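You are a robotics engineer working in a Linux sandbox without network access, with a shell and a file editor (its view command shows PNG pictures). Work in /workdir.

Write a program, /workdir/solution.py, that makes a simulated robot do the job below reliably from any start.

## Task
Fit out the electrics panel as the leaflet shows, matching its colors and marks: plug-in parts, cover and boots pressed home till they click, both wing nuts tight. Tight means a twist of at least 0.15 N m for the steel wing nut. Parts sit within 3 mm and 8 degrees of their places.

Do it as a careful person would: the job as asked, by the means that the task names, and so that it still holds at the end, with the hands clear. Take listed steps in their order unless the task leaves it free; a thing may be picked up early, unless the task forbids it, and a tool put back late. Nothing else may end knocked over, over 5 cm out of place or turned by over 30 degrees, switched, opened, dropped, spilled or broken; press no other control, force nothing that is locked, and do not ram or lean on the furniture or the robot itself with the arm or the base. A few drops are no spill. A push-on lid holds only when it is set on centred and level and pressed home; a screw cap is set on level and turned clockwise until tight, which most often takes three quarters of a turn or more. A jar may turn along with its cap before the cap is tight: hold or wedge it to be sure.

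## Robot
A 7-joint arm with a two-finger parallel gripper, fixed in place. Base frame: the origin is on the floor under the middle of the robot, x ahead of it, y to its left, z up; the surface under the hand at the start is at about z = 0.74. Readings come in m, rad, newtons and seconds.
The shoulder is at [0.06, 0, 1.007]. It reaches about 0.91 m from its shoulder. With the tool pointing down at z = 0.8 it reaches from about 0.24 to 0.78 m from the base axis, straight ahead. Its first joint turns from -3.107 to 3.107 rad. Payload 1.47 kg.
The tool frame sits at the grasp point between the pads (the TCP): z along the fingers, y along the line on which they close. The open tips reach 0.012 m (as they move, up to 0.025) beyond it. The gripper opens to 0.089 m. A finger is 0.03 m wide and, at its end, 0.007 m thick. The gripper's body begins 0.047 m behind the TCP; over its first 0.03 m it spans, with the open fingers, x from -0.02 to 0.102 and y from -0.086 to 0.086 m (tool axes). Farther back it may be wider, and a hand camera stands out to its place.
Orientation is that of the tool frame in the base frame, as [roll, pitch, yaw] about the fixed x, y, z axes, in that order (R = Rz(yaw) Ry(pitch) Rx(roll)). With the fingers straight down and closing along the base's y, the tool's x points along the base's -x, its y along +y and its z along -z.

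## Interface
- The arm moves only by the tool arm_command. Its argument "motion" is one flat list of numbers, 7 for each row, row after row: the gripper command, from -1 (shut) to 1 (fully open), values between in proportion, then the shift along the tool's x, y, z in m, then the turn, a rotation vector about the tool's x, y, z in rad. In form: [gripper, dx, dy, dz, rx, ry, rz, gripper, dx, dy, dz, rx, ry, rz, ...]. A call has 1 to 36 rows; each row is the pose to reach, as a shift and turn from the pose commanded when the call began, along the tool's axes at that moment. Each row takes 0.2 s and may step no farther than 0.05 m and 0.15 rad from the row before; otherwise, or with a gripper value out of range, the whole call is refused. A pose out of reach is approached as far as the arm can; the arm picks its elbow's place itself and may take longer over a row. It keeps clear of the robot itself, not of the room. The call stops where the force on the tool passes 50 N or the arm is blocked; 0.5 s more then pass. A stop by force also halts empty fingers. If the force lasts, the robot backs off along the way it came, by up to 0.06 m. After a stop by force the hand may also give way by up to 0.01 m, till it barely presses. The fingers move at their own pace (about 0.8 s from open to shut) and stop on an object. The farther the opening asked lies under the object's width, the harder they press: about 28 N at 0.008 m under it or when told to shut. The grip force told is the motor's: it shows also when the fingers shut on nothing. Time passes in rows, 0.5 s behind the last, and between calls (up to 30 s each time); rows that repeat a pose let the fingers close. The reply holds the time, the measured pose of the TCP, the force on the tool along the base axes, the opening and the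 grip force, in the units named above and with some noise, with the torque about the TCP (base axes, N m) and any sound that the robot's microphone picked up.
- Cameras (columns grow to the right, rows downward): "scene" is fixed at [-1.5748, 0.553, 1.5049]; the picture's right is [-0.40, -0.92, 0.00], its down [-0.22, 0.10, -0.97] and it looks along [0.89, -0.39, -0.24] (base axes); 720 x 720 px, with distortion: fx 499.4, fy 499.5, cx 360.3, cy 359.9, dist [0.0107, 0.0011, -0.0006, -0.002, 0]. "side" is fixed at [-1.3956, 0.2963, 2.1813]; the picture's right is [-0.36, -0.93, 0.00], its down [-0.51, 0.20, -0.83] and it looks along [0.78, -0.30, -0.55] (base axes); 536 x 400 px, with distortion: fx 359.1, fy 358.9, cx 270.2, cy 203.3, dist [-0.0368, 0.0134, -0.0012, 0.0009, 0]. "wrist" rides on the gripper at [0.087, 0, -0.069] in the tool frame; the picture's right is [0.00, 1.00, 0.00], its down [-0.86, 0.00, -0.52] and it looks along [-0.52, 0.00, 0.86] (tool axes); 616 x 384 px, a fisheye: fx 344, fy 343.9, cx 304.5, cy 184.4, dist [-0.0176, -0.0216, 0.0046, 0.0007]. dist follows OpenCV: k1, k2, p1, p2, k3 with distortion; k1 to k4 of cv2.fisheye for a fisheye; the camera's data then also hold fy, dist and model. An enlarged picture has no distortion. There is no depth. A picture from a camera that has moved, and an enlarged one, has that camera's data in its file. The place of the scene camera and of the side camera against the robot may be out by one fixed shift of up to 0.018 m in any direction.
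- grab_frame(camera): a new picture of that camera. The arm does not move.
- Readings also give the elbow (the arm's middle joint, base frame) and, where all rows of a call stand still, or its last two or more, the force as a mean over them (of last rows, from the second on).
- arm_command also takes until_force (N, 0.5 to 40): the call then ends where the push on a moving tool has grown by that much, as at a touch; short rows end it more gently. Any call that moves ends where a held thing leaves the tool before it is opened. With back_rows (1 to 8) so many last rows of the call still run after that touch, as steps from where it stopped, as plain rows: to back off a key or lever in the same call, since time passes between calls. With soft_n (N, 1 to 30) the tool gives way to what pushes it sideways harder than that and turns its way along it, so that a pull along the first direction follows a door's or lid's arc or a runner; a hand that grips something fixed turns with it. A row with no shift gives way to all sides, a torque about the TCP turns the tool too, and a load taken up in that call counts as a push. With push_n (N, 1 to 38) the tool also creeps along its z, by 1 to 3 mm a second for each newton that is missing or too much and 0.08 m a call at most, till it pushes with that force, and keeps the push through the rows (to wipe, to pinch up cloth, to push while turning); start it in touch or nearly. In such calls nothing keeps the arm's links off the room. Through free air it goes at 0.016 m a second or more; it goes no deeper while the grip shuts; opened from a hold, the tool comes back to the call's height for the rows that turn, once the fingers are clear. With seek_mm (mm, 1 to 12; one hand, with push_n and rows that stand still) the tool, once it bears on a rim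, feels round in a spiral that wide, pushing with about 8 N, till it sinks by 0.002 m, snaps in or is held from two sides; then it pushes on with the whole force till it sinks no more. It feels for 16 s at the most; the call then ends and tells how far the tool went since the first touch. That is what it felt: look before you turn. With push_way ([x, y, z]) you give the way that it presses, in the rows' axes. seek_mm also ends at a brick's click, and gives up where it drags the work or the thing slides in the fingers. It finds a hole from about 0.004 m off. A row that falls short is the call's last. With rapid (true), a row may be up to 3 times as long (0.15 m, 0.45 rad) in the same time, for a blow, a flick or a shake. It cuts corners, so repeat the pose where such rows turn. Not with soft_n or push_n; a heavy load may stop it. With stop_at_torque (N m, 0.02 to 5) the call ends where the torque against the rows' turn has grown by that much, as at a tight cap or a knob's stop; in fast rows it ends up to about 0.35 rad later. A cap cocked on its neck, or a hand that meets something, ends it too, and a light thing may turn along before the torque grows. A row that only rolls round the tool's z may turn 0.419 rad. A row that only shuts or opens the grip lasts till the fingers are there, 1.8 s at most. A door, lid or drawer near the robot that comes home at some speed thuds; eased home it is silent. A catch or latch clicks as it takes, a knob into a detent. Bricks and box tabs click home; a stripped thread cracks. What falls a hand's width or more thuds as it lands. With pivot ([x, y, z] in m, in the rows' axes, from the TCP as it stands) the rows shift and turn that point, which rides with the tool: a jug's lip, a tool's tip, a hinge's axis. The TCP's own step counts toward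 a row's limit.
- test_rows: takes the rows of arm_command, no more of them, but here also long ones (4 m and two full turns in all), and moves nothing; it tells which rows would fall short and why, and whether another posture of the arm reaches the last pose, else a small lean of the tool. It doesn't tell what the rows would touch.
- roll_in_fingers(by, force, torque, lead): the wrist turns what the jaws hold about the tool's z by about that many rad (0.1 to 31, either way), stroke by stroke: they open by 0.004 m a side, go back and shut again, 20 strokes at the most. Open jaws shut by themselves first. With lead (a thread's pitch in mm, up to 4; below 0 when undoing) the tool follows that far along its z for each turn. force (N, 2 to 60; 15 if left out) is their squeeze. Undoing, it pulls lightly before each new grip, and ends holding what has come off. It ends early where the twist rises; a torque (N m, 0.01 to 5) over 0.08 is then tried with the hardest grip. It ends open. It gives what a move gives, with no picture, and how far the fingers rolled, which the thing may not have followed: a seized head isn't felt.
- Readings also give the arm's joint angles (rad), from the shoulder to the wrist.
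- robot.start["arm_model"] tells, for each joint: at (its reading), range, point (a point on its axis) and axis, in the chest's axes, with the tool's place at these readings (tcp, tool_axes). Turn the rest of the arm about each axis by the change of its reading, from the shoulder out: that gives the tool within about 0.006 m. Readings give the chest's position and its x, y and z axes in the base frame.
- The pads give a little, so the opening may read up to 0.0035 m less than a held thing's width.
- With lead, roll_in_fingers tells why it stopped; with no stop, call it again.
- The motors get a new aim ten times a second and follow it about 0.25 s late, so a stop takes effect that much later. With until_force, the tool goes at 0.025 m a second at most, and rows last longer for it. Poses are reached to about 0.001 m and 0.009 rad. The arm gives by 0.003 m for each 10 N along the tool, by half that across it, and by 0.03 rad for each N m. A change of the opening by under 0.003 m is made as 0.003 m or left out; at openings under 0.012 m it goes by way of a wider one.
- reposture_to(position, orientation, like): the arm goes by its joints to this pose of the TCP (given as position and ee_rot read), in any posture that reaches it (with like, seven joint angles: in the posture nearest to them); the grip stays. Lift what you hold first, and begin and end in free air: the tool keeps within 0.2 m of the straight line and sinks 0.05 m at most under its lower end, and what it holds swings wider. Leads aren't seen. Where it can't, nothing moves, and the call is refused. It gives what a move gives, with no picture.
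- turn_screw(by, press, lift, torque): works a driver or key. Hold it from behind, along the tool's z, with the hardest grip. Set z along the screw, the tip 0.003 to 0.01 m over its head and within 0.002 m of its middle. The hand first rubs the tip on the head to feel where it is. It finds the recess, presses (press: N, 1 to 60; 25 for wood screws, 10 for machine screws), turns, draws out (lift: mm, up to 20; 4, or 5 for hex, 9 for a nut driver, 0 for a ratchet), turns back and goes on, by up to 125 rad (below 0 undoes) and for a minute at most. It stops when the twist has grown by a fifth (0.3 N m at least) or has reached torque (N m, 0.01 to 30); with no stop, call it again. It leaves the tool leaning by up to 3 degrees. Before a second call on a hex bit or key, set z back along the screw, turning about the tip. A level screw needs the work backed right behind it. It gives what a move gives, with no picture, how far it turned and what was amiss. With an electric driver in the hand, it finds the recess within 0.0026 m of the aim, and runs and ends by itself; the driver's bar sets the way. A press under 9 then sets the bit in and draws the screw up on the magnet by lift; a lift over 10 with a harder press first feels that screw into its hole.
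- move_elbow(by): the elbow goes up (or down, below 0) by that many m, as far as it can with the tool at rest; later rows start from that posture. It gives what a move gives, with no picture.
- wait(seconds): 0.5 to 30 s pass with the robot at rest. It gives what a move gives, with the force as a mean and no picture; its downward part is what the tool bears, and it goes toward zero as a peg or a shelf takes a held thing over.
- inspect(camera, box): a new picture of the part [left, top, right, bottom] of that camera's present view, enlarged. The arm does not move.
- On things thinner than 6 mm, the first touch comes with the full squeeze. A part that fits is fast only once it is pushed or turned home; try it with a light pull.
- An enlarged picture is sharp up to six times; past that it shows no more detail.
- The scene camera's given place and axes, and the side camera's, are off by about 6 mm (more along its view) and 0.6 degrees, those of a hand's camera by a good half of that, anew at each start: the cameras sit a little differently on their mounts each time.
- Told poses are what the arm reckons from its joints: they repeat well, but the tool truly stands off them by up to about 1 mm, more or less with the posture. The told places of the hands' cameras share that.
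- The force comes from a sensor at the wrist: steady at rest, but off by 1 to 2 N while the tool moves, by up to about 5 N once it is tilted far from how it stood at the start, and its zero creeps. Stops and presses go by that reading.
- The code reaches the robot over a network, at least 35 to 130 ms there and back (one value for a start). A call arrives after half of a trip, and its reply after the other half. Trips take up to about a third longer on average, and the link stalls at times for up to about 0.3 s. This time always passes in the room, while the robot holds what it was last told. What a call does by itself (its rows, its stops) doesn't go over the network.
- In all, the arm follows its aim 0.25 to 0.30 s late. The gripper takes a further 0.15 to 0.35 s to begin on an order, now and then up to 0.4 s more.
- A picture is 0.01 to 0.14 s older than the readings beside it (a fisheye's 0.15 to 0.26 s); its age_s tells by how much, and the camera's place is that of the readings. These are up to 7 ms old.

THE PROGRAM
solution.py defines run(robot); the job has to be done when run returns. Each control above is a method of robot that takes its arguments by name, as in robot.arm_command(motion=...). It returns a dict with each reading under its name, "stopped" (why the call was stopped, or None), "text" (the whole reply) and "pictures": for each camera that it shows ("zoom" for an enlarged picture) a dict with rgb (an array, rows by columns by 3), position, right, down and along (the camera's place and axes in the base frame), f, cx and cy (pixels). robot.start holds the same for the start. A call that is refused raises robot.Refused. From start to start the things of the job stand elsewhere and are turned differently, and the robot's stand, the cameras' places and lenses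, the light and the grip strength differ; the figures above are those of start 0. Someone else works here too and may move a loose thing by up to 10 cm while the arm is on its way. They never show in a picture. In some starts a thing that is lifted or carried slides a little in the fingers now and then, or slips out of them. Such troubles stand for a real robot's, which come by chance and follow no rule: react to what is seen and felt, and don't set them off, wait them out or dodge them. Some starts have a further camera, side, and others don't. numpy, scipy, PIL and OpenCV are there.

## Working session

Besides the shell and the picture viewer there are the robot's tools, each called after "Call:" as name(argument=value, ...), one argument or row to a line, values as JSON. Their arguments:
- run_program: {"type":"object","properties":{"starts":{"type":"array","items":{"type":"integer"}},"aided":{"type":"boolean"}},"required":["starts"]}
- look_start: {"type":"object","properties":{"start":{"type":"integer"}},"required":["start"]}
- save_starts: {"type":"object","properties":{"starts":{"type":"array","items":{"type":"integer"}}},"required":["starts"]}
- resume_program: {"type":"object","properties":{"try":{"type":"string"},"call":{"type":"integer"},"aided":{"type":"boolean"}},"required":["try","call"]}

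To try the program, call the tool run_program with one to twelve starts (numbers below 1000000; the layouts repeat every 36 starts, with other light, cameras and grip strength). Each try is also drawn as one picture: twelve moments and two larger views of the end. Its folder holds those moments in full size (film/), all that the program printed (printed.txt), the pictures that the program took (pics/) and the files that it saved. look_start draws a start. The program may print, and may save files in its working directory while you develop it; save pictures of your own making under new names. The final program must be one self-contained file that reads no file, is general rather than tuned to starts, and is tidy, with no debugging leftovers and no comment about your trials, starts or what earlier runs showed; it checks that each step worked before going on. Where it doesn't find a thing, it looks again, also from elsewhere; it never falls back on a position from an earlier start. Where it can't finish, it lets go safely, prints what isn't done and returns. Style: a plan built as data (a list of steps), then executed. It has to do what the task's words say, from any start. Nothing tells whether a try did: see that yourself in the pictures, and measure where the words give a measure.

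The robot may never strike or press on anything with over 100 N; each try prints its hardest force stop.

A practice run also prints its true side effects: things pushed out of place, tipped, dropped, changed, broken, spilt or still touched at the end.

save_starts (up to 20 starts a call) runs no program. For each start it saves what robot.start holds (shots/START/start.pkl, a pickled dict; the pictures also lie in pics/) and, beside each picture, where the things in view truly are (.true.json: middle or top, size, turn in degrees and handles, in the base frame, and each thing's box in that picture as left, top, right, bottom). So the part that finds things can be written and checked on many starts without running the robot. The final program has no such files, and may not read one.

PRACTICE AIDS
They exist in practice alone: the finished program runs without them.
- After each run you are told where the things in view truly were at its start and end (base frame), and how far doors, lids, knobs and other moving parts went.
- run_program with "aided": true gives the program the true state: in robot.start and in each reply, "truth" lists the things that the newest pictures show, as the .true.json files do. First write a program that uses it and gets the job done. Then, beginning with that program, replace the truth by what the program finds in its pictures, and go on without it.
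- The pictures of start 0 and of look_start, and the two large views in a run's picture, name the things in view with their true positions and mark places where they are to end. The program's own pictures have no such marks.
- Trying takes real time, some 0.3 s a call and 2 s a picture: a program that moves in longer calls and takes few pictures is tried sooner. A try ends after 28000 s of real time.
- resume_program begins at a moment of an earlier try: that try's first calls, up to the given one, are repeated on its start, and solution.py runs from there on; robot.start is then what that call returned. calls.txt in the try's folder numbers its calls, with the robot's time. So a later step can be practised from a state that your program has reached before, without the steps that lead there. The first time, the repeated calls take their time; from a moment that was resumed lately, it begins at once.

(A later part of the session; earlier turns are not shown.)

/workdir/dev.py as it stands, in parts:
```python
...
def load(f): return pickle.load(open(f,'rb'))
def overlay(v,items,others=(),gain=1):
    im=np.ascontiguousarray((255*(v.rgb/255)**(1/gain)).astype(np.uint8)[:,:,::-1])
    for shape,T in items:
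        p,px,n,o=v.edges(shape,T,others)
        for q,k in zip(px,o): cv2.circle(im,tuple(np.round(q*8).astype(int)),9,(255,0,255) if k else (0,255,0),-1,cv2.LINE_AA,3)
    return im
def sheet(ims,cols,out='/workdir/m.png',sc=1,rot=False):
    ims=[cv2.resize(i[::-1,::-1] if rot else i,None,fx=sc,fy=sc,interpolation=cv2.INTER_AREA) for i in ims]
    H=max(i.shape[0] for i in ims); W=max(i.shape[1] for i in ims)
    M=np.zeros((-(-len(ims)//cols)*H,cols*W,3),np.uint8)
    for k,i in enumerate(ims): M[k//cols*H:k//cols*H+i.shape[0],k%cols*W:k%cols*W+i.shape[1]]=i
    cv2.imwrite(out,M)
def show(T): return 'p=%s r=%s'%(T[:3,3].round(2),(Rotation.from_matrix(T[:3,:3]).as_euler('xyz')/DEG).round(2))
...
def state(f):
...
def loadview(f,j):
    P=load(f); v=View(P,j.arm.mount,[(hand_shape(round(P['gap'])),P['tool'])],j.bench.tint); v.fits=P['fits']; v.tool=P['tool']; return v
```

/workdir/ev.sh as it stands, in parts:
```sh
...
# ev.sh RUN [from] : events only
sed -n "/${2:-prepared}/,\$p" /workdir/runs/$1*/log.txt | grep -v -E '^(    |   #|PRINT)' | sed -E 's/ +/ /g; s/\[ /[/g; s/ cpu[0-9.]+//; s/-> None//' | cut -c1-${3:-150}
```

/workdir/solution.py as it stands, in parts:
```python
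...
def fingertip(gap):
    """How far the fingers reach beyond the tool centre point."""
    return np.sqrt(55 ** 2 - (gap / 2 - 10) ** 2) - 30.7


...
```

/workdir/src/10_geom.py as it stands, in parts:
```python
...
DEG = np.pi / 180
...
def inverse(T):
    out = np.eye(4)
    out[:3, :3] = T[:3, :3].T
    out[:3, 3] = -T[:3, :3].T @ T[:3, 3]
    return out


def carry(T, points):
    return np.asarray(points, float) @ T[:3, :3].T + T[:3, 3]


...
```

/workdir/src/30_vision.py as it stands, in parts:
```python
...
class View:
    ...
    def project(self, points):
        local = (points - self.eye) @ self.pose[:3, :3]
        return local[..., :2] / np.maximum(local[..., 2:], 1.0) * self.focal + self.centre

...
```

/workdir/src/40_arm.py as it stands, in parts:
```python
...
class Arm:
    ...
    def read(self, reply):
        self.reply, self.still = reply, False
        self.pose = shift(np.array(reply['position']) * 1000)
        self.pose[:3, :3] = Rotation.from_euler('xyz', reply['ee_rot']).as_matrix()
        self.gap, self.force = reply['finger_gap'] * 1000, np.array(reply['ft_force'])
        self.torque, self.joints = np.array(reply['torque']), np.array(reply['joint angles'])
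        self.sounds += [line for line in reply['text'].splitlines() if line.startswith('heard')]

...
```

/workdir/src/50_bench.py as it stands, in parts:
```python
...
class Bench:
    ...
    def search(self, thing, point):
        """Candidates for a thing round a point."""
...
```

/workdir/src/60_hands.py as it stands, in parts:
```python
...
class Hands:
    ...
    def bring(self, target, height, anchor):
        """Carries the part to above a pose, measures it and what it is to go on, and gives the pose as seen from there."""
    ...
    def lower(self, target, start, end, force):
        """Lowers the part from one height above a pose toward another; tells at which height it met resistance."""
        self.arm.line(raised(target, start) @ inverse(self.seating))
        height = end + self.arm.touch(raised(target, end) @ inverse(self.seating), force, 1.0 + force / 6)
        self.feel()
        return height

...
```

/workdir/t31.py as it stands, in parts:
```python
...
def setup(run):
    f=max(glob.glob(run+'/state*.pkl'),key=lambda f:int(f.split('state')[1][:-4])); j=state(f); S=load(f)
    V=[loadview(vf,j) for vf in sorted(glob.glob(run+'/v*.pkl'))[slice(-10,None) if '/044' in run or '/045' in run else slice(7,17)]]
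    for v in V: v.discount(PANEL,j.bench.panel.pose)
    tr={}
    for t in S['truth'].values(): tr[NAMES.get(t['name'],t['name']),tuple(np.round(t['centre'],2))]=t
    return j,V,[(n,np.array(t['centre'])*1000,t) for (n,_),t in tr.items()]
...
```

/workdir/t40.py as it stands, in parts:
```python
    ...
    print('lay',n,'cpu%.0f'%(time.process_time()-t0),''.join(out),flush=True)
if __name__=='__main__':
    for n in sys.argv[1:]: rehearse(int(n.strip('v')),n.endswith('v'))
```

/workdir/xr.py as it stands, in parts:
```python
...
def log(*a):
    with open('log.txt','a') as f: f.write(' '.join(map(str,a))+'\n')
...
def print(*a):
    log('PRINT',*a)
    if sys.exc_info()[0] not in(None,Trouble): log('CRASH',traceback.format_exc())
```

```bash
cd /workdir; for s in 102 101; do echo "== $s"; grep -n -B34 "PRINT trying again: the green fuse does not go in" runs/049_start$s/log.txt | grep -v "arm1  \|REFUSED" | head -34 | sed -E 's/ +/ /g; s/\[ /[/g' | cut -c1-170; done
```

```text
== 102
394-lower() -> 6.41 cpu0.0
397- #451 t673 arm8 {'until_force': 3} p[-151.7 -348.7 51. ] F[0.1 -0.9 -0.5] M[0.07 -0.01 0.08] g18.7 stopped in row 5: FORCE 
398-lower() -> 6.11 cpu0.0
401- #454 t676 arm8 {'until_force': 3} p[-151.3 -351.1 51. ] F[0.2 -0.8 -0.4] M[0.06 0. 0.07] g18.7 stopped in row 5: FORCE 
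402-lower() -> 6.11 cpu0.0
405- #457 t679 arm8 {'until_force': 3} p[-152.9 -349. 51.1] F[0.3 -0.6 -0.1] M[0.06 0.02 0.06] g18.7 stopped in row 5: FORCE 
406-lower() -> 6.21 cpu0.0
409- #460 t683 arm8 {'until_force': 3} p[-149.6 -348.8 51. ] F[-0.3 -0.8 -0.3] M[0.06 -0.03 0.09] g18.7 stopped in row 5: FORCE 
410-lower() -> 6.11 cpu0.0
413- #463 t686 arm8 {'until_force': 3} p[-151.6 -347.6 51. ] F[0.4 -1. -0.6] M[0.08 0. 0.08] g18.7 stopped in row 5: FORCE 
414-lower() -> 6.11 cpu0.0
417- #466 t689 arm8 {'until_force': 3} p[-150.5 -351.5 50.7] F[-0.3 -1.5 0. ] M[0.13 -0.03 0.14] g18.7 stopped in row 5: FORCE 
418-lower() -> 5.81 cpu0.0
421- #469 t692 arm8 {'until_force': 3} p[-150.4 -347.8 50.8] F[-0.1 -1. -0.5] M[0.06 -0.05 0.09] g18.7 stopped in row 6: FORCE 
422-lower() -> 5.91 cpu0.0
425- #472 t696 arm8 {'until_force': 3} p[-152.7 -352. 50.9] F[-0.2 -0.9 -0.1] M[0.08 -0.01 0.12] g18.7 stopped in row 5: FORCE 
426-lower() -> 6.01 cpu0.0
428:PRINT trying again: the green fuse does not go in
--
482-lower() -> 6.26 cpu0.0
485- #539 t789 arm8 {'until_force': 3} p[-152.2 -225.9 52. ] F[-0.8 0.3 1. ] M[-0.08 -0.12 -0.06] g18.7 stopped in row 5: FORCE 
486-lower() -> 6.36 cpu0.0
489- #542 t792 arm8 {'until_force': 3} p[-151.6 -223.2 51.8] F[-0.6 0. 0.5] M[-0.02 -0.08 -0.08] g18.7 stopped in row 5: FORCE 
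490-lower() -> 6.16 cpu0.0
493- #545 t795 arm8 {'until_force': 3} p[-150.7 -225. 51.9] F[-0.9 0.3 1. ] M[-0.07 -0.12 -0.07] g18.7 stopped in row 5: FORCE 
494-lower() -> 6.26 cpu0.0
497- #548 t799 arm8 {'until_force': 3} p[-153.6 -223.7 51.8] F[-0.8 0.1 0.6] M[-0.01 -0.1 -0.09] g18.7 stopped in row 5: FORCE 
498-lower() -> 6.16 cpu0.0
501- #551 t802 arm8 {'until_force': 3} p[-151.4 -227.1 51.8] F[-0.7 0.1 1.2] M[-0.04 -0.1 -0.08] g18.7 stopped in row 4: FORCE 
502-lower() -> 6.16 cpu0.0
505- #554 t805 arm8 {'until_force': 3} p[-152.4 -222.7 51.7] F[-0.8 0. 0.9] M[-0.06 -0.12 -0.1 ] g18.7 stopped in row 5: FORCE 
506-lower() -> 6.06 cpu0.0
509- #557 t808 arm8 {'until_force': 3} p[-152.8 -226.4 51.8] F[-1. -0.1 1. ] M[-0.04 -0.12 -0.11] g18.7 stopped in row 5: FORCE 
510-lower() -> 6.16 cpu0.0
== 101
411-lower() -> 3.82 cpu0.0
414- #510 t722 arm8 {'until_force': 3} p[-149.1 -228.5 49.5] F[0.1 0.2 1.1] M[-0.08 0.04 0.08] g18.8 stopped in row 7: FORCE 
415-lower() -> 3.72 cpu0.0
418- #513 t725 arm8 {'until_force': 3} p[-148.8 -226. 49.5] F[0.3 0.4 0.4] M[-0.07 0.03 0.07] g18.8 stopped in row 7: FORCE 
419-lower() -> 3.72 cpu0.0
422- #516 t729 arm8 {'until_force': 3} p[-147.9 -226.5 49.8] F[0.1 0.4 0.9] M[-0.1 0.04 0.07] g18.8 stopped in row 6: FORCE 
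423-lower() -> 4.02 cpu0.0
426- #519 t732 arm8 {'until_force': 3} p[-149.8 -227.7 49.6] F[0. 0.4 0.4] M[-0.03 0. 0.02] g18.8 stopped in row 6: FORCE 
427-lower() -> 3.82 cpu0.0
430- #522 t736 arm8 {'until_force': 3} p[-148. -229.4 49.7] F[0. 0.2 0.4] M[-0.04 0.03 0.05] g18.8 stopped in row 7: FORCE 
431-lower() -> 3.92 cpu0.0
434- #525 t739 arm8 {'until_force': 3} p[-149.8 -224.3 49.5] F[0.1 0.1 0.7] M[-0.07 0.01 0.05] g18.8 stopped in row 6: FORCE 
435-lower() -> 3.72 cpu0.0
438- #528 t743 arm8 {'until_force': 3} p[-149. -229.3 49.6] F[-0.2 0.1 0.4] M[-0.04 0. 0.03] g18.8 stopped in row 7: FORCE 
439-lower() -> 3.82 cpu0.0
442- #531 t746 arm8 {'until_force': 3} p[-148.6 -224.2 49.7] F[0. 0.1 0.8] M[-0.04 0.03 0.05] g18.8 stopped in row 6: FORCE 
443-lower() -> 3.92 cpu0.0
445:PRINT trying again: the green fuse does not go in
```

```bash
cd /workdir; for s in 72 77 83 93 97 101 102 84; do echo "== $s"; awk '/^take\(.*fuse/{n=$1} /^(next_move|aside)/{mv=$0; sub(/.*-> /,"",mv); w=$0; sub(/.* w/,"w",w); sub(/ .*/,"",w)} /^take/{name=$0; sub(/\).*/,"",name)} /^bring/{ if(name~/fuse/){ if(s!="")print s; x=$0; sub(/.*in-hand change/,"",x); sub(/cpu.*/,"",x); y=$0; sub(/.*-> /,"",y); sub(/ r\[.*/,"",y); s=substr(name,6) " " w " " y x " :"} else {if(s!="")print s; s=""}} /^lower/{if(s!="") s=s " " $3} END{print s}' runs/049_start$s/log.txt | sed -E 's/ +/ /g; s/\[ /[/g' | grep -E " w5 |15\.[0-9]* ?\]|14\.[0-9]* ?\]" | cut -c1-190; done | head -120
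```

```text
== 72
green fuse w19 p[-149.9 -212.6 15.1] p[0.1 0. 0.1] r[0. 0. -0.] TRUE[-0.3 -0.1 0.1] tilt0 : -0.39
green fuse w5 p[-62.1 -12.2 26. ] p[0. 0. 0.] r[0. 0. 0.] TRUE[-0.9 -1. 0.5] tilt1 : 4.98
red fuse w19 p[-150.4 -207.7 15.1] p[-0.1 -0. -0.1] r[-0. 0. 0.] TRUE[-0.2 -0.2 -0.9] tilt0 : 6.27 6.27 6.07 -0.03
red fuse w5 p[-62. -31.1 26. ] p[0. 0. 0.] r[0. 0. 0.] TRUE[-0.9 -1.2 -0.1] tilt1 : 5.75
yellow fuse w19 p[-151.8 -203.2 15.1] p[0.1 -0. 0.1] r[0. -0. -0.] TRUE[-0.3 0.4 -0.1] tilt0 : -0.56
yellow fuse w5 p[-62.1 -50.2 26. ] p[0. 0. 0.] r[0. 0. 0.] TRUE[-0.9 -0.5 0.7] tilt1 : 5.20
beige fuse w19 p[-152.6 -199. 15.1] p[-0.2 -0. -0.2] r[0. -0. -0.] TRUE[0.1 0.2 -0.1] tilt0 : -0.52
beige fuse w5 p[-61.9 -69.2 26. ] p[0. 0. 0.] r[0. 0. 0.] TRUE[-1. -1.1 -0.8] tilt1 : 6.38
blue fuse w19 p[-152.7 -194.4 15.1] p[-0.1 -0. -0.1] r[-0. -0. 0.] TRUE[-0.2 -0.4 0.1] tilt0 : -0.44
blue fuse w5 p[-61.9 -88.2 26. ] p[0. 0. 0.] r[0. 0. 0.] TRUE[-0.5 -0.6 -0.4] tilt2 : 6.90
white fuse w19 p[-152.8 -221.4 15.1] p[3. 0. 8.1] r[-0. -0. 0.] TRUE[-7.1 6.8 -0.4] tilt0 : 6.12 6.32 6.12 6.22 6.12 6.42 6.02 6.32 6.02
white fuse w19 p[-153.5 -280.3 15.1] p[1.6 -0. 4.4] r[0. 0. -0.] TRUE[3.7 -4.5 -0.5] tilt0 : 6.54 6.54 6.34 6.44 6.44 6.64 6.54 6.64 6.54
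white fuse w19 p[-152.8 -221.1 15.1] p[3.3 -0. 8.9] r[0. -0. -0.] TRUE[-7.1 6.7 -0.3] tilt0 : 6.02 5.72 5.82 5.92 5.92 5.82 5.82 5.82 5.82
white fuse w19 p[-153.9 -310.3 15.1] p[0.1 0. 0.1] r[-0. 0. 0.] TRUE[0.3 -0.7 -1.3] tilt0 : 1.21
white fuse w5 p[-61.9 -107.1 26. ] p[0. 0. 0.] r[0. 0. 0.] TRUE[-0.7 -1.5 -0.2] tilt1 : 6.14
== 77
green fuse w19 p[-149.6 -242.4 15.2] p[-0.1 0. -0.1] r[0. -0. -0.] TRUE[-0.7 0.3 0.6] tilt0 : -1.62
green fuse w5 p[-62.3 -12.4 26.1] p[0. 0. 0.] r[0. 0. 0.] TRUE[-0.6 -0.4 -1.1] tilt1 : 6.06
red fuse w19 p[-149.9 -270.9 15.2] p[-0.1 0. -0.1] r[-0. 0. 0.] TRUE[-0.6 -0.3 0.2] tilt1 : -0.78
red fuse w5 p[-61.9 -30.7 26. ] p[0. 0. 0.] r[0. 0. 0.] TRUE[0.5 0.8 -1. ] tilt0 : 7.57
yellow fuse w19 p[-149.9 -240.3 15.2] p[-0.2 -0. -0.2] r[-0. -0. 0.] TRUE[0.3 -0.1 0.1] tilt0 : -1.21
yellow fuse w5 p[-62.1 -50.4 26.1] p[0. 0. 0.] r[0. 0. 0.] TRUE[-0.6 -0.5 -1. ] tilt0 : 5.94
beige fuse w19 p[-150.3 -268.7 15.2] p[-0.1 0. -0.1] r[0. -0. -0.] TRUE[0.3 0.4 0.2] tilt0 : -1.43
beige fuse w5 p[-61.8 -69.7 26. ] p[0. 0. 0.] r[0. 0. 0.] TRUE[-1. -1.3 -1.3] tilt0 : 6.06
blue fuse w19 p[-150. -238.4 15.2] p[-0. 0. -0.] r[0. -0. -0.] TRUE[0.2 -0.5 0.3] tilt0 : -0.87
blue fuse w5 p[-62. -88.4 26. ] p[0. 0. 0.] r[0. 0. 0.] TRUE[-0.8 -1.1 -0.7] tilt0 : 7.05
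white fuse w19 p[-150.2 -238.5 15.2] p[1.7 0. 4.5] r[0. -0. -0.] TRUE[-3.9 3.3 0.5] tilt0 : 5.30 5.30 5.30 5.30 5.30 5.30 5.30 5.20 5.40
white fuse w19 p[-150.2 -238.1 15.2] p[0.8 -0.2 7.8] r[-0. 0. -0.] TRUE[-5.5 4.8 2.9] tilt14 : 2.48
== 83
green fuse w19 p[-150.6 -210.6 15. ] p[0.5 0. 0.5] r[0. -0. -0.] TRUE[0.3 -0.1 -1. ] tilt1 : -0.79
green fuse w5 p[-62.2 -11.5 26. ] p[0. 0. 0.] r[0. 0. 0.] TRUE[-0. -0.6 -1.6] tilt2 : 6.48
red fuse w19 p[-150.8 -268.4 15. ] p[0.2 0. 0.2] r[0. -0. -0.] TRUE[0.5 0.1 -0.7] tilt0 : -1.17
red fuse w5 p[-62.2 -30.5 26. ] p[0. 0. 0.] r[0. 0. 0.] TRUE[-0.1 -0.6 -2. ] tilt0 : 7.14
yellow fuse w19 p[-150.8 -238.7 15. ] p[1.9 0. 5.2] r[-0. 0.1 0. ] TRUE[-3. 3.9 -0.4] tilt0 : 5.13 5.23 4.93 5.03 5.13 4.83 5.03 5.03 5.03
yellow fuse w19 p[-150.7 -238.8 15. ] p[0.5 -0. 0.6] r[-0. -0. 0.] TRUE[0.2 -0.6 -0.1] tilt0 : -0.88
yellow fuse w5 p[-62.4 -49.6 26.1] p[0. 0. 0.] r[0. 0. 0.] TRUE[-0.2 -0.3 -1.5] tilt0 : 5.97
beige fuse w19 p[-150.6 -268.2 15. ] p[0.4 0. 0.4] r[0. -0. -0.] TRUE[0.3 -0.3 -0.9] tilt0 : -0.92
beige fuse w5 bring TROUBLE the arm fell short (the held thing left the tool; the commanded pose is now the measured one)bring TROUBLE the arm fell short (the held thing left the tool; the c
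beige fuse w5 p[-62.3 -68.4 26.1] p[0. 0. 0.] r[0. 0. 0.] TRUE[-0.1 0. -1.5] tilt0 : 6.53
blue fuse w19 p[-150.6 -271.6 15. ] p[2.1 -0. 5.8] r[-0. -0. 0.] TRUE[-2.7 2.8 -0.4] tilt1 : 5.06 5.16 4.96 5.16 4.96 5.06 4.96 4.96 5.16
blue fuse w19 p[-151. -211.4 15. ] p[0.3 -0. 0.3] r[0. -0. -0.] TRUE[0.5 -0.8 -0.4] tilt0 : -0.92
blue fuse w5 p[-62.4 -87.6 26. ] p[0. 0. 0.] r[0. 0. 0.] TRUE[-0.5 -0.6 -1.6] tilt1 : 6.53
white fuse w19 p[-150.9 -211.8 15. ] p[3.5 0. 4. ] r[-0. 15.2 0. ] TRUE[-2.1 2.5 -2.8] tilt1 : 6.73 6.63 6.83 6.73 6.83 6.63 6.43 6.63 6.53
white fuse w19 p[-150.8 -365. 14.9] p[1.9 -0. 1.9] r[-0. 9.8 0. ] TRUE[-2.3 1.8 -2.5] tilt12 : 6.69 0.09
white fuse w5 p[-62.5 -106.6 26. ] p[0. 0. 0.] r[0. 0. 0.] TRUE[-1.9 -0.8 -1.7] tilt0 : 6.82
== 93
green fuse w19 p[-151.1 -300.7 14.2] p[3.3 0. 3.6] r[0. 13.2 -0. ] TRUE[2.9 -2.4 -1.4] tilt10 : 4.72 4.72 4.72 4.82 4.62 4.72 4.62 4.82 4.62
green fuse w19 p[-149.5 -331.9 14.1] p[-0.1 -0. -0.1] r[0. 0. -0.] TRUE[-0.3 0.4 -1.6] tilt0 : 0.93
green fuse w5 p[-62. -11.1 26. ] p[0. 0. 0.] r[0. 0. 0.] TRUE[-0.8 -0.7 -0.9] tilt2 : 7.11
red fuse w19 p[-150. -241.9 14.4] p[0.3 -0. 0.4] r[0. -0. 0.] TRUE[0.1 0.3 -2.5] tilt0 : 1.61
red fuse w5 p[-61.6 -30. 25.9] p[0. 0. 0.] r[0. 0. 0.] TRUE[-0.8 -0.9 -0.1] tilt2 : 5.28
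yellow fuse w19 p[-150. -299.2 14.2] p[-0.3 -0. -0.4] r[0. 0. 0.] TRUE[-0.6 0.9 -1.6] tilt0 : 0.79
yellow fuse w5 p[-62. -48.9 25.9] p[0. 0. 0.] r[0. 0. 0.] TRUE[-0.8 -0.8 -0.9] tilt0 : 5.98
beige fuse w19 p[-149.6 -358.5 14. ] p[4.1 -0. 4.4] r[-0. 12.1 0. ] TRUE[3.3 -3.3 -0.4] tilt13 : 3.82 3.92 4.02 3.92 3.82 3.82 3.92 3.72 3.82
beige fuse w19 p[-151.1 -239.6 14.4] p[3.8 0. 4.1] r[0. 12.5 -0. ] TRUE[3.4 -2.8 -0.5] tilt13 : 3.90 3.80 4.10 4.00 3.90 3.70 4.20 3.70 4.00
beige fuse w19 p[-148.1 -330.2 14.1] p[1. -0. 0.7] r[0. -11.7 -0. ] TRUE[-0.4 0.6 0.3] tilt12 : 17.07 24.97 25.57 38.07 62.77 94.97 152.57 222.97
beige fuse w19 p[-148.7 -300.1 14.2] p[-0.3 -0. -0.3] r[-0. 0. 0.] TRUE[-0.6 0.2 -2.5] tilt0 : 0.36
beige fuse w5 p[-62. -68.2 25.9] p[0. 0. 0.] r[0. 0. 0.] TRUE[-1.1 -0.8 -1.5] tilt0 : 6.68
blue fuse w19 p[-148.1 -330. 14.1] p[-0. 0. -0.] r[0. 0. -0.] TRUE[-0. 1.1 -2. ] tilt0 : 0.33
blue fuse w5 p[-61.9 -87.1 26. ] p[0. 0. 0.] r[0. 0. 0.] TRUE[-0.8 -0.7 -1.1] tilt0 : 6.40
white fuse w19 p[-148.8 -300. 14.2] p[1.6 0. 4.4] r[0. -0. -0.] TRUE[2.6 -3. -2. ] tilt1 : 7.33 7.43 7.43 7.43 7.53 7.43 7.43 7.43 7.53
white fuse w19 p[-148.2 -329.9 14.1] p[-0.2 0. -0.2] r[-0. 0. 0.] TRUE[-0.3 0.4 -2.3] tilt0 : 0.57
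white fuse w5 p[-62. -106.2 26. ] p[0. 0. 0.] r[0. 0. 0.] TRUE[-1.4 -0.6 -0.8] tilt0 : 5.75
== 97
green fuse w19 p[-149.9 -211.1 14.8] p[3.7 0. 3.9] r[0. 12.7 -0. ] TRUE[-0.2 2.9 -0.6] tilt10 : 4.29 4.49 4.29 4.39 4.39 4.39 4.19 4.19 4.29
green fuse w19 p[-150.8 -302.7 14.6] p[-0.1 -0. -0.1] r[0. 0. -0.] TRUE[-0.2 0.1 -1.1] tilt0 : -0.20
green fuse w5 p[-61.9 -11.5 26. ] p[0. 0. 0.] r[0. 0. 0.] TRUE[-0.4 -1.3 -1.2] tilt0 : 6.27
red fuse w19 p[-153.3 -362.8 14.5] p[-0. -0. -0.] r[-0. 0. 0.] TRUE[-0.9 0.4 -1.4] tilt0 : -0.18
red fuse w5 p[-61.8 -30.5 26. ] p[0. 0. 0.] r[0. 0. 0.] TRUE[0.6 -1.5 -1.3] tilt1 : 6.45
yellow fuse w19 p[-147.9 -209.7 14.8] p[0.2 -0. 0.3] r[0. 0. -0.] TRUE[-0.4 -1.5 -1. ] tilt0 : 0.26
yellow fuse w5 p[-62. -49.7 26. ] p[0. 0. 0.] r[0. 0. 0.] TRUE[0.8 -0.4 -1.3] tilt1 : 5.49
beige fuse w19 p[-151.5 -357.6 14.5] p[-0.3 -0. -0.3] r[-0. 0. 0.] TRUE[-1. 0.4 -0.9] tilt0 : -0.63
beige fuse w5 p[-62. -68.5 26.1] p[0. 0. 0.] r[0. 0. 0.] TRUE[-0.2 -1.3 -1.1] tilt0 : 6.26
blue fuse w19 p[-147.8 -206.5 14.8] p[0.3 0.1 0.3] r[0. 0. -0.] TRUE[0.1 -0.7 -0.9] tilt0 : -0.16
blue fuse w5 p[-61.9 -87.6 26. ] p[0. 0. 0.] r[0. 0. 0.] TRUE[-0.1 -1.5 -1. ] tilt3 : 5.58
white fuse w19 p[-150.4 -297.4 14.6] p[3.1 0. 8.5] r[0. -0. -0.] TRUE[-0.8 -9.5 -1.3] tilt0 : 6.50 6.40 6.40 6.50 6.60 6.50 6.60 6.40 6.60
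white fuse w19 p[-147.5 -206.3 14.8] p[0.4 -0. 0.4] r[0. -0. -0.] TRUE[0.2 -0.9 -0.5] tilt0 : 6.02 6.12 -0.58
white fuse w5 p[-62.1 -106.7 26. ] p[0. 0. 0.] r[0. 0. 0.] TRUE[-0.6 -0.9 -1.6] tilt0 : 6.19
== 101
green fuse w19 p[-149. -213.1 15.2] p[3.6 -0. 3.9] r[-0. 12.8 0. ] TRUE[0.2 -4.6 -0.6] tilt10 : 3.82 3.72 3.72 4.02 3.82 3.92 3.72 3.82 3.92
green fuse w19 p[-148.7 -363.1 15.3] p[0.2 0. 0.3] r[-0. 0. 0.] TRUE[-0.4 -0.3 -1.2] tilt0 : -0.14
green fuse w5 p[-62.3 -13.2 26. ] p[0. 0. 0.] r[0. 0. 0.] TRUE[-0.6 -0.1 -1.1] tilt0 : 6.22
red fuse w19 p[-148.8 -301.7 15.3] p[0.4 0. 0.5] r[-0. -0. 0.] TRUE[-0.3 -1. -0.8] tilt0 : -0.95
red fuse w5 p[-62.1 -32.1 26. ] p[0. 0. 0.] r[0. 0. 0.] TRUE[-0.9 0.1 -1. ] tilt1 : 6.06
yellow fuse w19 p[-148.7 -332. 15.3] p[0.4 -0. 1.1] r[-0. -0. 0.] TRUE[-0.8 -0.5 0.3] tilt0 : -1.10
yellow fuse w5 p[-61.7 -51. 26. ] p[0. 0. 0.] r[0. 0. 0.] TRUE[-2.1 0.1 -0.6] tilt1 : 6.25
beige fuse w19 p[-149. -361.5 15.3] p[0.6 0. 0.6] r[-0. -0. 0.] TRUE[-0.2 -0.2 -0.4] tilt0 : -0.82
beige fuse w5 p[-61.8 -70. 26.1] p[0. 0. 0.] r[0. 0. 0.] TRUE[-0.7 0.1 -1.4] tilt1 : 5.82
blue fuse w19 p[-148.7 -299.5 15.3] p[0.5 -0. 0.6] r[0. -0. -0.] TRUE[-0.2 -0.4 -0.3] tilt0 : -0.70
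blue fuse w5 p[-61.7 -89. 26. ] p[0. 0. 0.] r[0. 0. 0.] TRUE[-1.9 -0.2 -1.1] tilt2 : 6.59
white fuse w19 p[-148.6 -329.4 15.3] p[3.3 0.1 9.1] r[0. 0. 0.] TRUE[-0.5 -10.2 0. ] tilt0 : 5.35 5.35 5.35 5.55 5.55 5.25 5.35 5.35 5.15
white fuse w19 p[-148.6 -299.4 15.3] p[3.2 0.1 8.8] r[0. -0. 0.] TRUE[-0.6 -9.2 -0.4] tilt0 : 5.45 5.35 5.35 5.25 5.15 5.35 5.25 5.05 5.25
white fuse w19 p[-148.6 -299.5 15.3] p[0.3 0. 0.4] r[-0. -0. 0.] TRUE[-0.8 -0.2 -0.2] tilt0 : -1.26
white fuse w5 p[-61.6 -108.1 26. ] p[0. 0. 0.] r[0. 0. 0.] TRUE[-0.8 -0.6 0.3] tilt1 : 5.29
== 102
green fuse w19 p[-151.6 -360.5 14.1] p[1.4 0. 2.1] r[0. 12.2 -0. ] TRUE[-1.2 0.7 -2. ] tilt0 : 6.41 6.11 6.11 6.21 6.11 6.11 5.81 5.91 6.01
green fuse w19 p[-151.9 -214. 14.4] p[1. 0. 1.6] r[0. 13. -0.] TRUE[0.9 -0.7 -2.1] tilt0 : 6.26 6.36 6.16 6.26 6.16 6.16 6.06 6.16 5.96
green fuse w19 p[-150.8 -274. 14.3] p[3.3 0. 3.5] r[0. 13.3 -0. ] TRUE[2.5 -2.4 -0.6] tilt11 : 3.74 3.64 4.04 3.74 3.64 3.64 3.64 3.64 3.54
green fuse w19 p[-150.3 -274.4 14.3] p[1.1 0. 1.8] r[0. 12.8 -0. ] TRUE[0.6 -1. -2. ] tilt0 : 6.47 6.57 6.37 6.47 6.27 6.37 6.17 6.37 6.47
== 84
green fuse w5 p[-61.8 -10.8 26. ] p[0. 0. 0.] r[0. 0. 0.] TRUE[-1. -1.7 -1.1] tilt0 : 6.80
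red fuse w19 p[-151.9 -300.9 14. ] p[2.9 0. 3.2] r[0. 13.9 -0. ] TRUE[2.6 -2.9 -1. ] tilt9 : 4.90 4.90 4.80 4.80 4.60 4.70 4.60 4.80 4.70
red fuse w19 p[-150.7 -211.4 14.3] p[0.5 -0. 0.5] r[0. 0. -0.] TRUE[-0.5 0.5 -2.5] tilt0 : 7.95 1.75
red fuse w5 p[-61.9 -29.9 26. ] p[0. 0. 0.] r[0. 0. 0.] TRUE[-1.2 -1.2 -0.3] tilt1 : 5.69
yellow fuse w19 p[-150.7 -209.9 14.3] p[3.2 0. 3.6] r[0. 13.3 -0. ] TRUE[-2.9 2.8 -1. ] tilt9 : 4.76 5.06 5.16 4.96 4.96 4.86 5.06 -1.94
yellow fuse w5 p[-61.9 -48.9 26. ] p[0. 0. 0.] r[0. 0. 0.] TRUE[-1.1 -1.1 -0.8] tilt1 : 5.56
beige fuse w5 p[-62.3 -67.9 26. ] p[0. 0. 0.] r[0. 0. 0.] TRUE[-0.9 -1.6 -0.7] tilt1 : 6.65
blue fuse w5 p[-62.2 -86.9 26. ] p[0. 0. 0.] r[0. 0. 0.] TRUE[-1.2 -0.6 -1.1] tilt0 : 5.81
white fuse w5 p[-62.1 -106. 26. ] p[0. 0. 0.] r[0. 0. 0.] TRUE[-1.3 -1.1 -1.1] tilt2 : 5.95
```

```bash
cd /workdir; cat > t47.py <<'E'
# collects in-hand sight cases of a run: t47.py RUNGLOB -> cases.pkl (list of dicts)
exec(open('dev.py').read())
import re,os
def cases(pattern):
    out=[]
    for d in sorted(glob.glob('/workdir/runs/'+pattern)):
        L=open(d+'/log.txt').read().split('\n'); last=0; take=None; name=None
        S=sorted(int(re.findall(r'state(\d+)',f)[0]) for f in glob.glob(d+'/state*.pkl'))
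        for k,l in enumerate(L):
            m=re.match(r'   #(\d+) ',l)
            if m: last=int(m.group(1))
            if l.startswith('take('): take=last; name=l[5:l.index(')')]
            if l.startswith('bring()') and take:
                sb=min(s for s in S if s>last); vs=[n for n in range(last+1,sb+1) if os.path.exists(d+'/v%04d.pkl'%n)]
                lows=[]
                for x in L[k+1:k+60]:
                    if x.startswith('lower()'): lows.append(float(x.split()[2]))
                    elif not x.startswith('   '): break
                if vs: out.append(dict(dir=d,name=name,take=take,bring=sb,view=vs[0],line=l,lows=lows))
                take=None
    return out
def setup(c):
    j=state(c['dir']+'/state%d.pkl'%c['take']); S=load(c['dir']+'/state%d.pkl'%c['take']); j.hands.posture=S['posture']
    v=loadview(c['dir']+'/v%04d.pkl'%c['view'],j); j.arm.pose=v.tool
    B=load(c['dir']+'/state%d.pkl'%c['bring']); after=B['hands'][1]
    m=re.search(r'TRUE\[([^\]]*)\] tilt(\d+)',c['line']); true=None
    if m: true=carry(v.tool@after,j.hands.load.shape.middle)+np.array(m.group(1).split(),float)
    return j,v,after,true,(int(m.group(2)) if m else None)
if __name__=='__main__':
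    C=cases('049_*'); ims=[]
    bad=[c for c in C if 'fuse' in c['name'] and len(c['lows'])>6]
    print(len(C),len(bad))
    for c in [bad[k] for k in map(int,sys.argv[1:])]:
        j,v,after,true,tilt=setup(c); sh=j.hands.load.shape; pose=v.tool@j.hands.seating
        print(c['dir'][-7:],c['name'],c['view'],tilt,(true-carry(pose,sh.middle))@v.tool[:3,:3],show(inverse(j.hands.seating)))
        p=v.project(carry(pose,sh.middle)).astype(int)
        for T in(None,pose,v.tool@after):
            im=overlay(v,[(sh,T)] if T is not None else [],gain=1.3); im=cv2.getRectSubPix(im,(330,330),(float(p[0]),float(p[1]))); ims.append(im)
    sheet(ims,6,rot=True,sc=0.8)
    print([(k,c['dir'][-3:],c['name'][:3]) for k,c in enumerate(bad)])
E
python3 t47.py 0 3 4 7 9 14 16 19
```

```text
273 27
tart101 green fuse 504 10 [0.82 0.21 0.19] p=[ 0.   14.29 28.1 ] r=[-180.    -59.97  -90.  ]
tart102 green fuse 445 0 [-1.01  0.35  1.92] p=[ 0.   14.16 27.92] r=[-180.   -59.9  -90. ]
tart102 green fuse 533 0 [-1.36  0.11  1.69] p=[ 0.   14.46 28.3 ] r=[-180.    -60.13  -90.  ]
start72 white fuse 853 0 [-0.83  0.32 -0.98] p=[ 0.   17.23 25.16] r=[-180.    -69.78  -90.  ]
start72 white fuse 1028 0 [-0.39  0.37 -0.12] p=[ 0.   17.43 25.09] r=[-180.    -69.89  -90.  ]
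start84 red fuse 454 9 [ 0.11 -0.22  0.35] p=[ 0.   13.24 27.42] r=[-180.    -60.18  -90.  ]
start84 blue fuse 968 10 [-0.19 -0.07  0.42] p=[ 0.   14.15 28.26] r=[-180.   -59.8  -90. ]
start84 white fuse 1222 0 [-2.29  0.2   0.5 ] p=[ 0.   18.16 24.8 ] r=[-180.    -69.78  -90.  ]
[(0, '101', 'gre'), (1, '101', 'whi'), (2, '101', 'whi'), (3, '102', 'gre'), (4, '102', 'gre'), (5, '102', 'gre'), (6, '102', 'gre'), (7, 't72', 'whi'), (8, 't72', 'whi'), (9, 't72', 'whi'), (10, 't77', 'whi'), (11, 't83', 'yel'), (12, 't83', 'blu'), (13, 't83', 'whi'), (14, 't84', 'red'), (15, 't84', 'yel'), (16, 't84', 'blu'), (17, 't84', 'blu'), (18, 't84', 'whi'), (19, 't84', 'whi'), (20, 't93', 'gre'), (21, 't93', 'bei'), (22, 't93', 'bei'), (23, 't93', 'bei'), (24, 't93', 'whi'), (25, 't97', 'gre'), (26, 't97', 'whi')]
```

View /workdir/m.png

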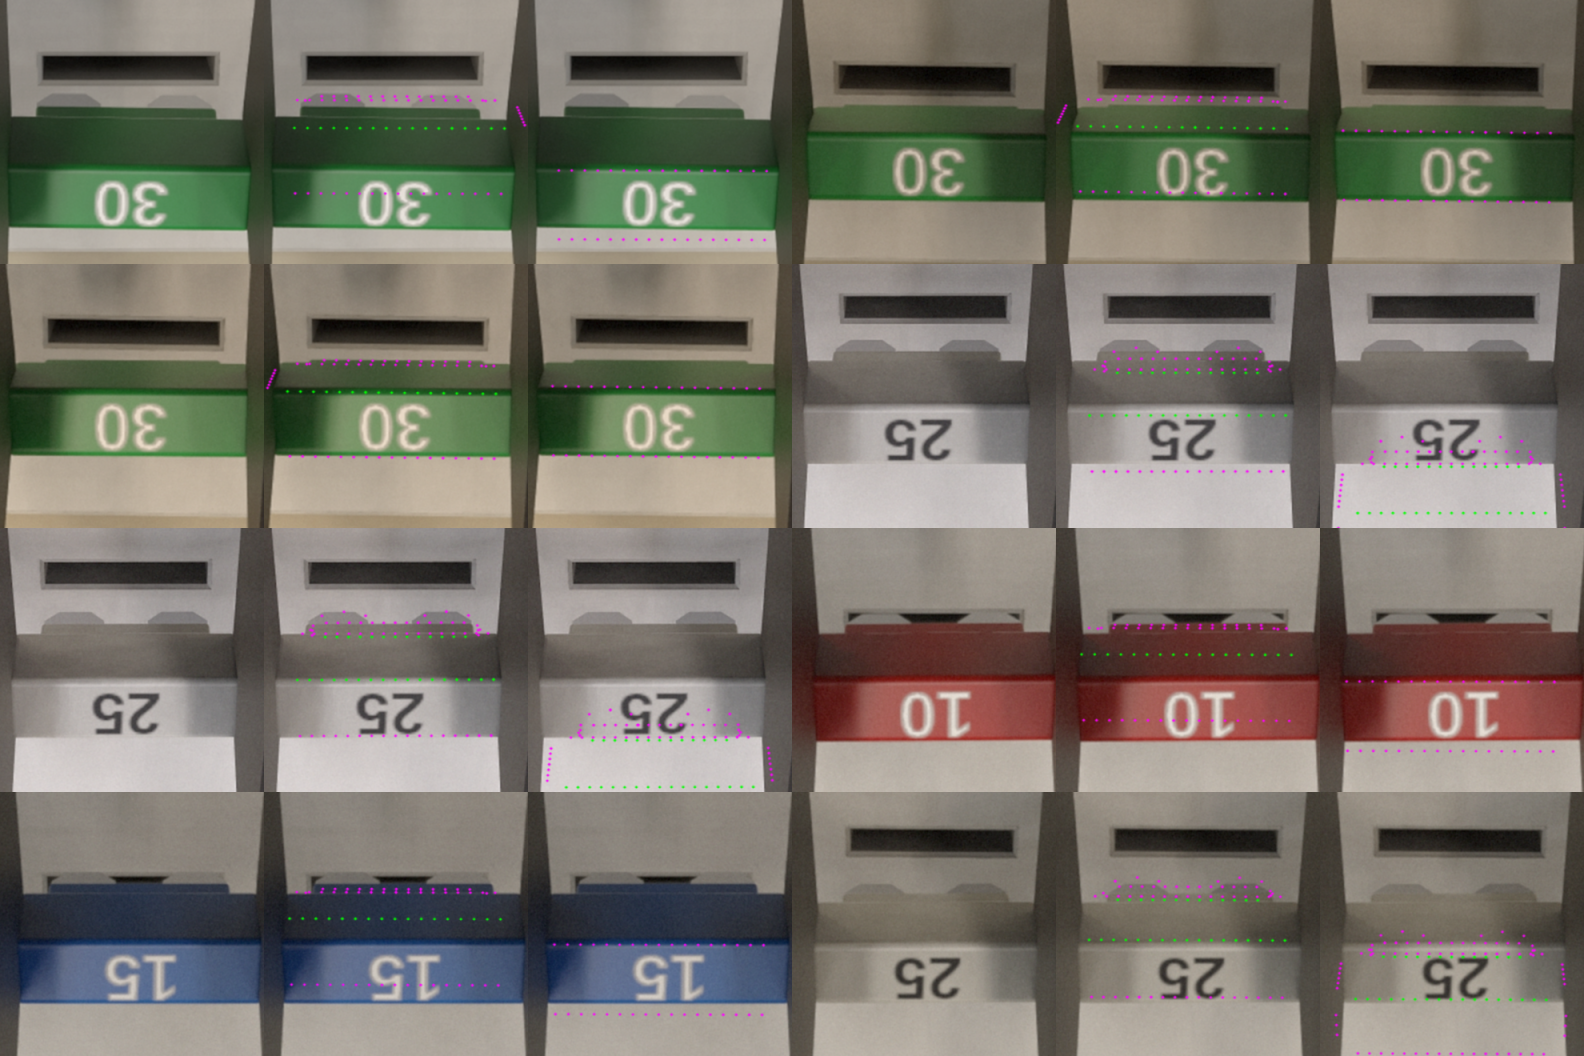

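```bash
cd /workdir; cat > t48.py <<'E'
exec(open('t47.py').read().split("if __name__")[0])
rows=[]
for pat in ('043_*','049_*'):
  for c in cases(pat):
    if 'fuse' not in c['name']: continue
    S=load(c['dir']+'/state%d.pkl'%c['take']); k,seat,w=S['hands']
    if not 18<w<18.97: continue
    H=inverse(seat); lean=np.arccos(np.clip(-H[2,2],-1,1))/DEG
    if lean>45: continue
    try: j,v,after,true,tilt=setup(c)
    except Exception as e: continue
    if true is None: continue
    pose=v.tool@seat; tip=carry(H,[(15,0,fingertip(19)),(-15,0,fingertip(19))]); tip=tip[tip[:,2].argmin()]
    P=S['posture']; pk=np.arccos(-P[2,2])/DEG; fz=(P@seat)[2,2]
    rows.append((round(lean),abs(tip[1]),tip[2],'%s %-6s lean%.0f pick%.0f fz%.2f corner(%.1f,%.1f) tilt%2d true%s'%(c['dir'][-11:],c['name'][:6],lean,pk,fz,tip[1]*np.sign(H[1,3]),tip[2],tilt,((true-carry(pose,j.hands.load.shape.middle))@v.tool[:3,:3]).round(1))))
for r in sorted(rows): print(r[3])
E
python3 t48.py
```

```text
049_start84 blue f lean10 pick70 fz0.18 corner(27.5,2.6) tilt10 true[0.7 0.3 1. ]
049_start83 white  lean10 pick69 fz0.20 corner(27.8,2.9) tilt12 true[-0.5  0.4  4.9]
```

```bash
cd /workdir; sed -i 's/if lean>45: continue/if not 45<lean<80: continue/' t48.py; python3 t48.py | awk '{print}' | sed -E 's/ +/ /g' | cut -c5-90
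```

```text
start93 beige lean60 pick17 fz0.23 corner(0.2,3.4) tilt13 true[1.1 0.3 0.5]
start97 green lean60 pick20 fz0.17 corner(0.3,2.6) tilt10 true[1.7 0.2 1.7]
_start9 blue f lean60 pick29 fz0.01 corner(-0.3,3.9) tilt 3 true[-3.8 -0.3 2.2]
start84 red fu lean60 pick21 fz0.15 corner(-0.4,2.3) tilt 9 true[ 0.1 -0.2 0.3]
start93 green lean60 pick20 fz0.17 corner(0.5,2.2) tilt10 true[0.2 0.3 1. ]
start93 beige lean60 pick17 fz0.23 corner(0.5,2.6) tilt13 true[ 1.4 -0. 0.5]
tart102 green lean60 pick30 fz0.00 corner(0.7,2.8) tilt 0 true[-1. 0.3 1.9]
start84 blue f lean60 pick20 fz0.17 corner(0.7,3.1) tilt10 true[-0.2 -0.1 0.4]
tart101 green lean60 pick20 fz0.18 corner(0.8,2.9) tilt10 true[0.8 0.2 0.2]
tart102 green lean60 pick30 fz0.00 corner(0.8,3.2) tilt 0 true[-1.2 -0.3 1.8]
tart102 green lean60 pick30 fz-0.00 corner(0.9,3.2) tilt 0 true[-1.4 0.1 1.7]
start84 yellow lean60 pick21 fz0.16 corner(1.2,2.9) tilt 9 true[0.3 0. 0.6]
tart102 green lean60 pick19 fz0.19 corner(1.3,3.2) tilt11 true[1. 0. 0.8]
start97 red fu lean70 pick20 fz-0.00 corner(-0.0,2.3) tilt 0 true[-1.2 -0.9 0.8]
start83 blue f lean70 pick20 fz0.00 corner(0.0,2.6) tilt 1 true[ 0.4 -0.2 2.3]
tart101 white lean70 pick20 fz0.00 corner(-0.0,2.6) tilt 0 true[ 0.1 -0.8 0.2]
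start97 blue f lean70 pick20 fz0.00 corner(-0.0,3.0) tilt 0 true[-0.3 -0.1 1.3]
start72 yellow lean70 pick20 fz-0.00 corner(0.0,2.7) tilt 0 true[-0.1 -0.1 -0.3]
start83 beige lean70 pick20 fz-0.01 corner(-0.0,2.7) tilt 0 true[-0.3 -0. 1.1]
start77 white lean70 pick20 fz-0.00 corner(-0.0,2.8) tilt 0 true[ 0.4 0.5 -0.4]
tart101 blue f lean70 pick20 fz0.00 corner(-0.0,3.1) tilt 0 true[ 0.1 -0.2 0.3]
start93 white lean70 pick20 fz0.00 corner(-0.0,2.7) tilt 1 true[-1.7 -0.4 1.3]
start97 white lean70 pick20 fz0.00 corner(0.0,2.5) tilt 0 true[-1.4 -0.7 -0. ]
start72 white lean70 pick20 fz0.00 corner(0.1,2.5) tilt 0 true[-0.8 -0.5 -0.8]
start72 white lean70 pick20 fz-0.00 corner(-0.1,3.0) tilt 0 true[-1.4 -0.3 -0.2]
tart101 green lean70 pick20 fz0.00 corner(-0.1,2.9) tilt 0 true[-1. -0.4 0.4]
start83 red fu lean70 pick20 fz0.00 corner(-0.1,2.7) tilt 0 true[-0.3 -0.4 0.7]
start97 beige lean70 pick20 fz0.00 corner(-0.1,2.8) tilt 0 true[-1. -1. 0.4]
start77 yellow lean70 pick20 fz0.00 corner(0.1,2.6) tilt 0 true[ 0. -0.2 0. ]
start72 red fu lean70 pick20 fz-0.00 corner(0.1,2.8) tilt 0 true[-0.9 0.3 0.2]
start84 white lean70 pick20 fz-0.00 corner(-0.1,3.1) tilt 0 true[-1.6 0.2 1.8]
start83 white lean70 pick20 fz0.00 corner(-0.1,3.2) tilt 1 true[-0.2 -0.3 1.9]
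start84 green lean70 pick20 fz0.00 corner(0.2,2.5) tilt 0 true[-2.1 0.2 0.8]
tart101 yellow lean70 pick20 fz-0.00 corner(-0.2,2.9) tilt 0 true[ 0.5 -0.8 0.5]
start72 green lean70 pick20 fz0.00 corner(0.2,2.9) tilt 0 true[ 0.1 0.3 -0.1]
start83 green lean70 pick20 fz0.00 corner(0.2,2.6) tilt 1 true[-0.4 -0.1 1.1]
start93 yellow lean70 pick20 fz0.00 corner(0.2,2.8) tilt 0 true[-1.5 0.2 1.2]
start93 red fu lean70 pick20 fz0.00 corner(0.2,2.2) tilt 0 true[-2. -0.3 1.1]
start77 blue f lean70 pick20 fz0.00 corner(0.2,2.8) tilt 0 true[0.4 0.3 0.3]
start77 beige lean70 pick20 fz-0.00 corner(0.2,2.2) tilt 0 true[ 0.1 -0.5 -0.2]
start72 white lean70 pick20 fz0.00 corner(-0.2,2.7) tilt 0 true[-0.4 0.4 -0.1]
start72 blue f lean70 pick20 fz0.00 corner(-0.3,3.4) tilt 0 true[ 0. 0.4 -0. ]
start97 white lean70 pick20 fz0.00 corner(0.3,2.9) tilt 0 true[ 0.2 -0.2 1.4]
tart101 white lean70 pick20 fz0.00 corner(0.3,3.1) tilt 0 true[-0.4 -0.5 0.3]
start84 red fu lean70 pick20 fz0.00 corner(0.3,2.9) tilt 0 true[-2.1 -0. 0.7]
start93 beige lean70 pick20 fz0.00 corner(0.3,1.9) tilt 0 true[-2.4 -0.3 1.1]
tart101 beige lean70 pick20 fz0.00 corner(0.3,2.9) tilt 0 true[ 0.1 -0.2 0.6]
start72 white lean70 pick20 fz0.00 corner(-0.4,2.7) tilt 0 true[-0.8 0.3 -1. ]
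start83 yellow lean70 pick20 fz-0.00 corner(0.4,2.7) tilt 0 true[-0.2 -0.6 0.7]
start84 yellow lean70 pick20 fz0.00 corner(0.4,3.3) tilt 0 true[-1.4 0.1 0.7]
start97 green lean70 pick20 fz0.00 corner(0.4,1.9) tilt 0 true[-1.1 -0.2 0.4]
_start0 white lean70 pick21 fz-0.02 corner(-0.4,3.8) tilt 1 true[ 1.2 -0. -1. ]
start77 red fu lean70 pick20 fz-0.00 corner(0.4,3.3) tilt 1 true[ 0. 0.7 -0.4]
start72 beige lean70 pick20 fz0.00 corner(0.5,2.9) tilt 0 true[-0.3 -0.2 -0.3]
_start0 red fu lean70 pick21 fz-0.02 corner(-0.5,3.7) tilt 1 true[ 1. 0.4 -0.9]
start93 green lean70 pick20 fz-0.00 corner(0.5,3.3) tilt 0 true[-1.4 0. 0.9]
start97 yellow lean70 pick20 fz0.00 corner(0.5,2.6) tilt 0 true[-0.2 0.3 2. ]
tart101 white lean70 pick20 fz0.00 corner(0.5,2.0) tilt 0 true[-0.2 -0.4 -0.4]
start84 white lean70 pick20 fz0.00 corner(0.5,2.3) tilt 0 true[-2.3 0.2 0.5]
start83 yellow lean70 pick20 fz0.00 corner(0.6,3.0) tilt 0 true[0.6 0.3 1.1]
tart101 red fu lean70 pick20 fz-0.00 corner(0.6,3.1) tilt 0 true[-0.6 -0.3 -0.2]
start84 beige lean70 pick20 fz0.00 corner(0.6,2.1) tilt 0 true[-1.4 0.4 1.1]
start83 blue f lean70 pick20 fz0.00 corner(0.6,2.9) tilt 0 true[0.2 0.2 1.3]
start93 blue f lean70 pick20 fz0.00 corner(-0.6,2.4) tilt 0 true[-1.6 0.8 1.4]
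start77 green lean70 pick20 fz-0.00 corner(-0.7,2.7) tilt 0 true[ 0.3 0.3 -0.9]
_start0 blue f lean70 pick21 fz-0.03 corner(-0.9,3.6) tilt 1 true[ 0.9 -0.4 -1. ]
_start9 blue f lean70 pick21 fz-0.02 corner(-1.0,3.3) tilt 1 true[-3.5 -0.5 0.8]
start93 white lean70 pick20 fz0.00 corner(1.0,2.7) tilt 0 true[-2.2 0.1 1.1]
_start0 beige lean70 pick22 fz-0.03 corner(-1.1,4.3) tilt 2 true[ 1.1 -0.3 -1. ]
_start0 green lean70 pick19 fz0.02 corner(-1.5,3.9) tilt 1 true[-2.6 0. 2. ]
start93 beige lean70 pick8 fz0.21 corner(2.2,3.7) tilt12 true[1.5 0.1 1.2]
start77 white lean70 pick6 fz0.24 corner(2.6,2.9) tilt14 true[ 1. 0.4 -0. ]
tart102 green lean80 pick9 fz0.27 corner(2.5,-7.2) tilt87 true[ 0. -0. -0.1]
tart102 blue f lean80 pick10 fz0.00 corner(4.4,-11.4) tilt90 true[-0.8 0.4 1.2]
```

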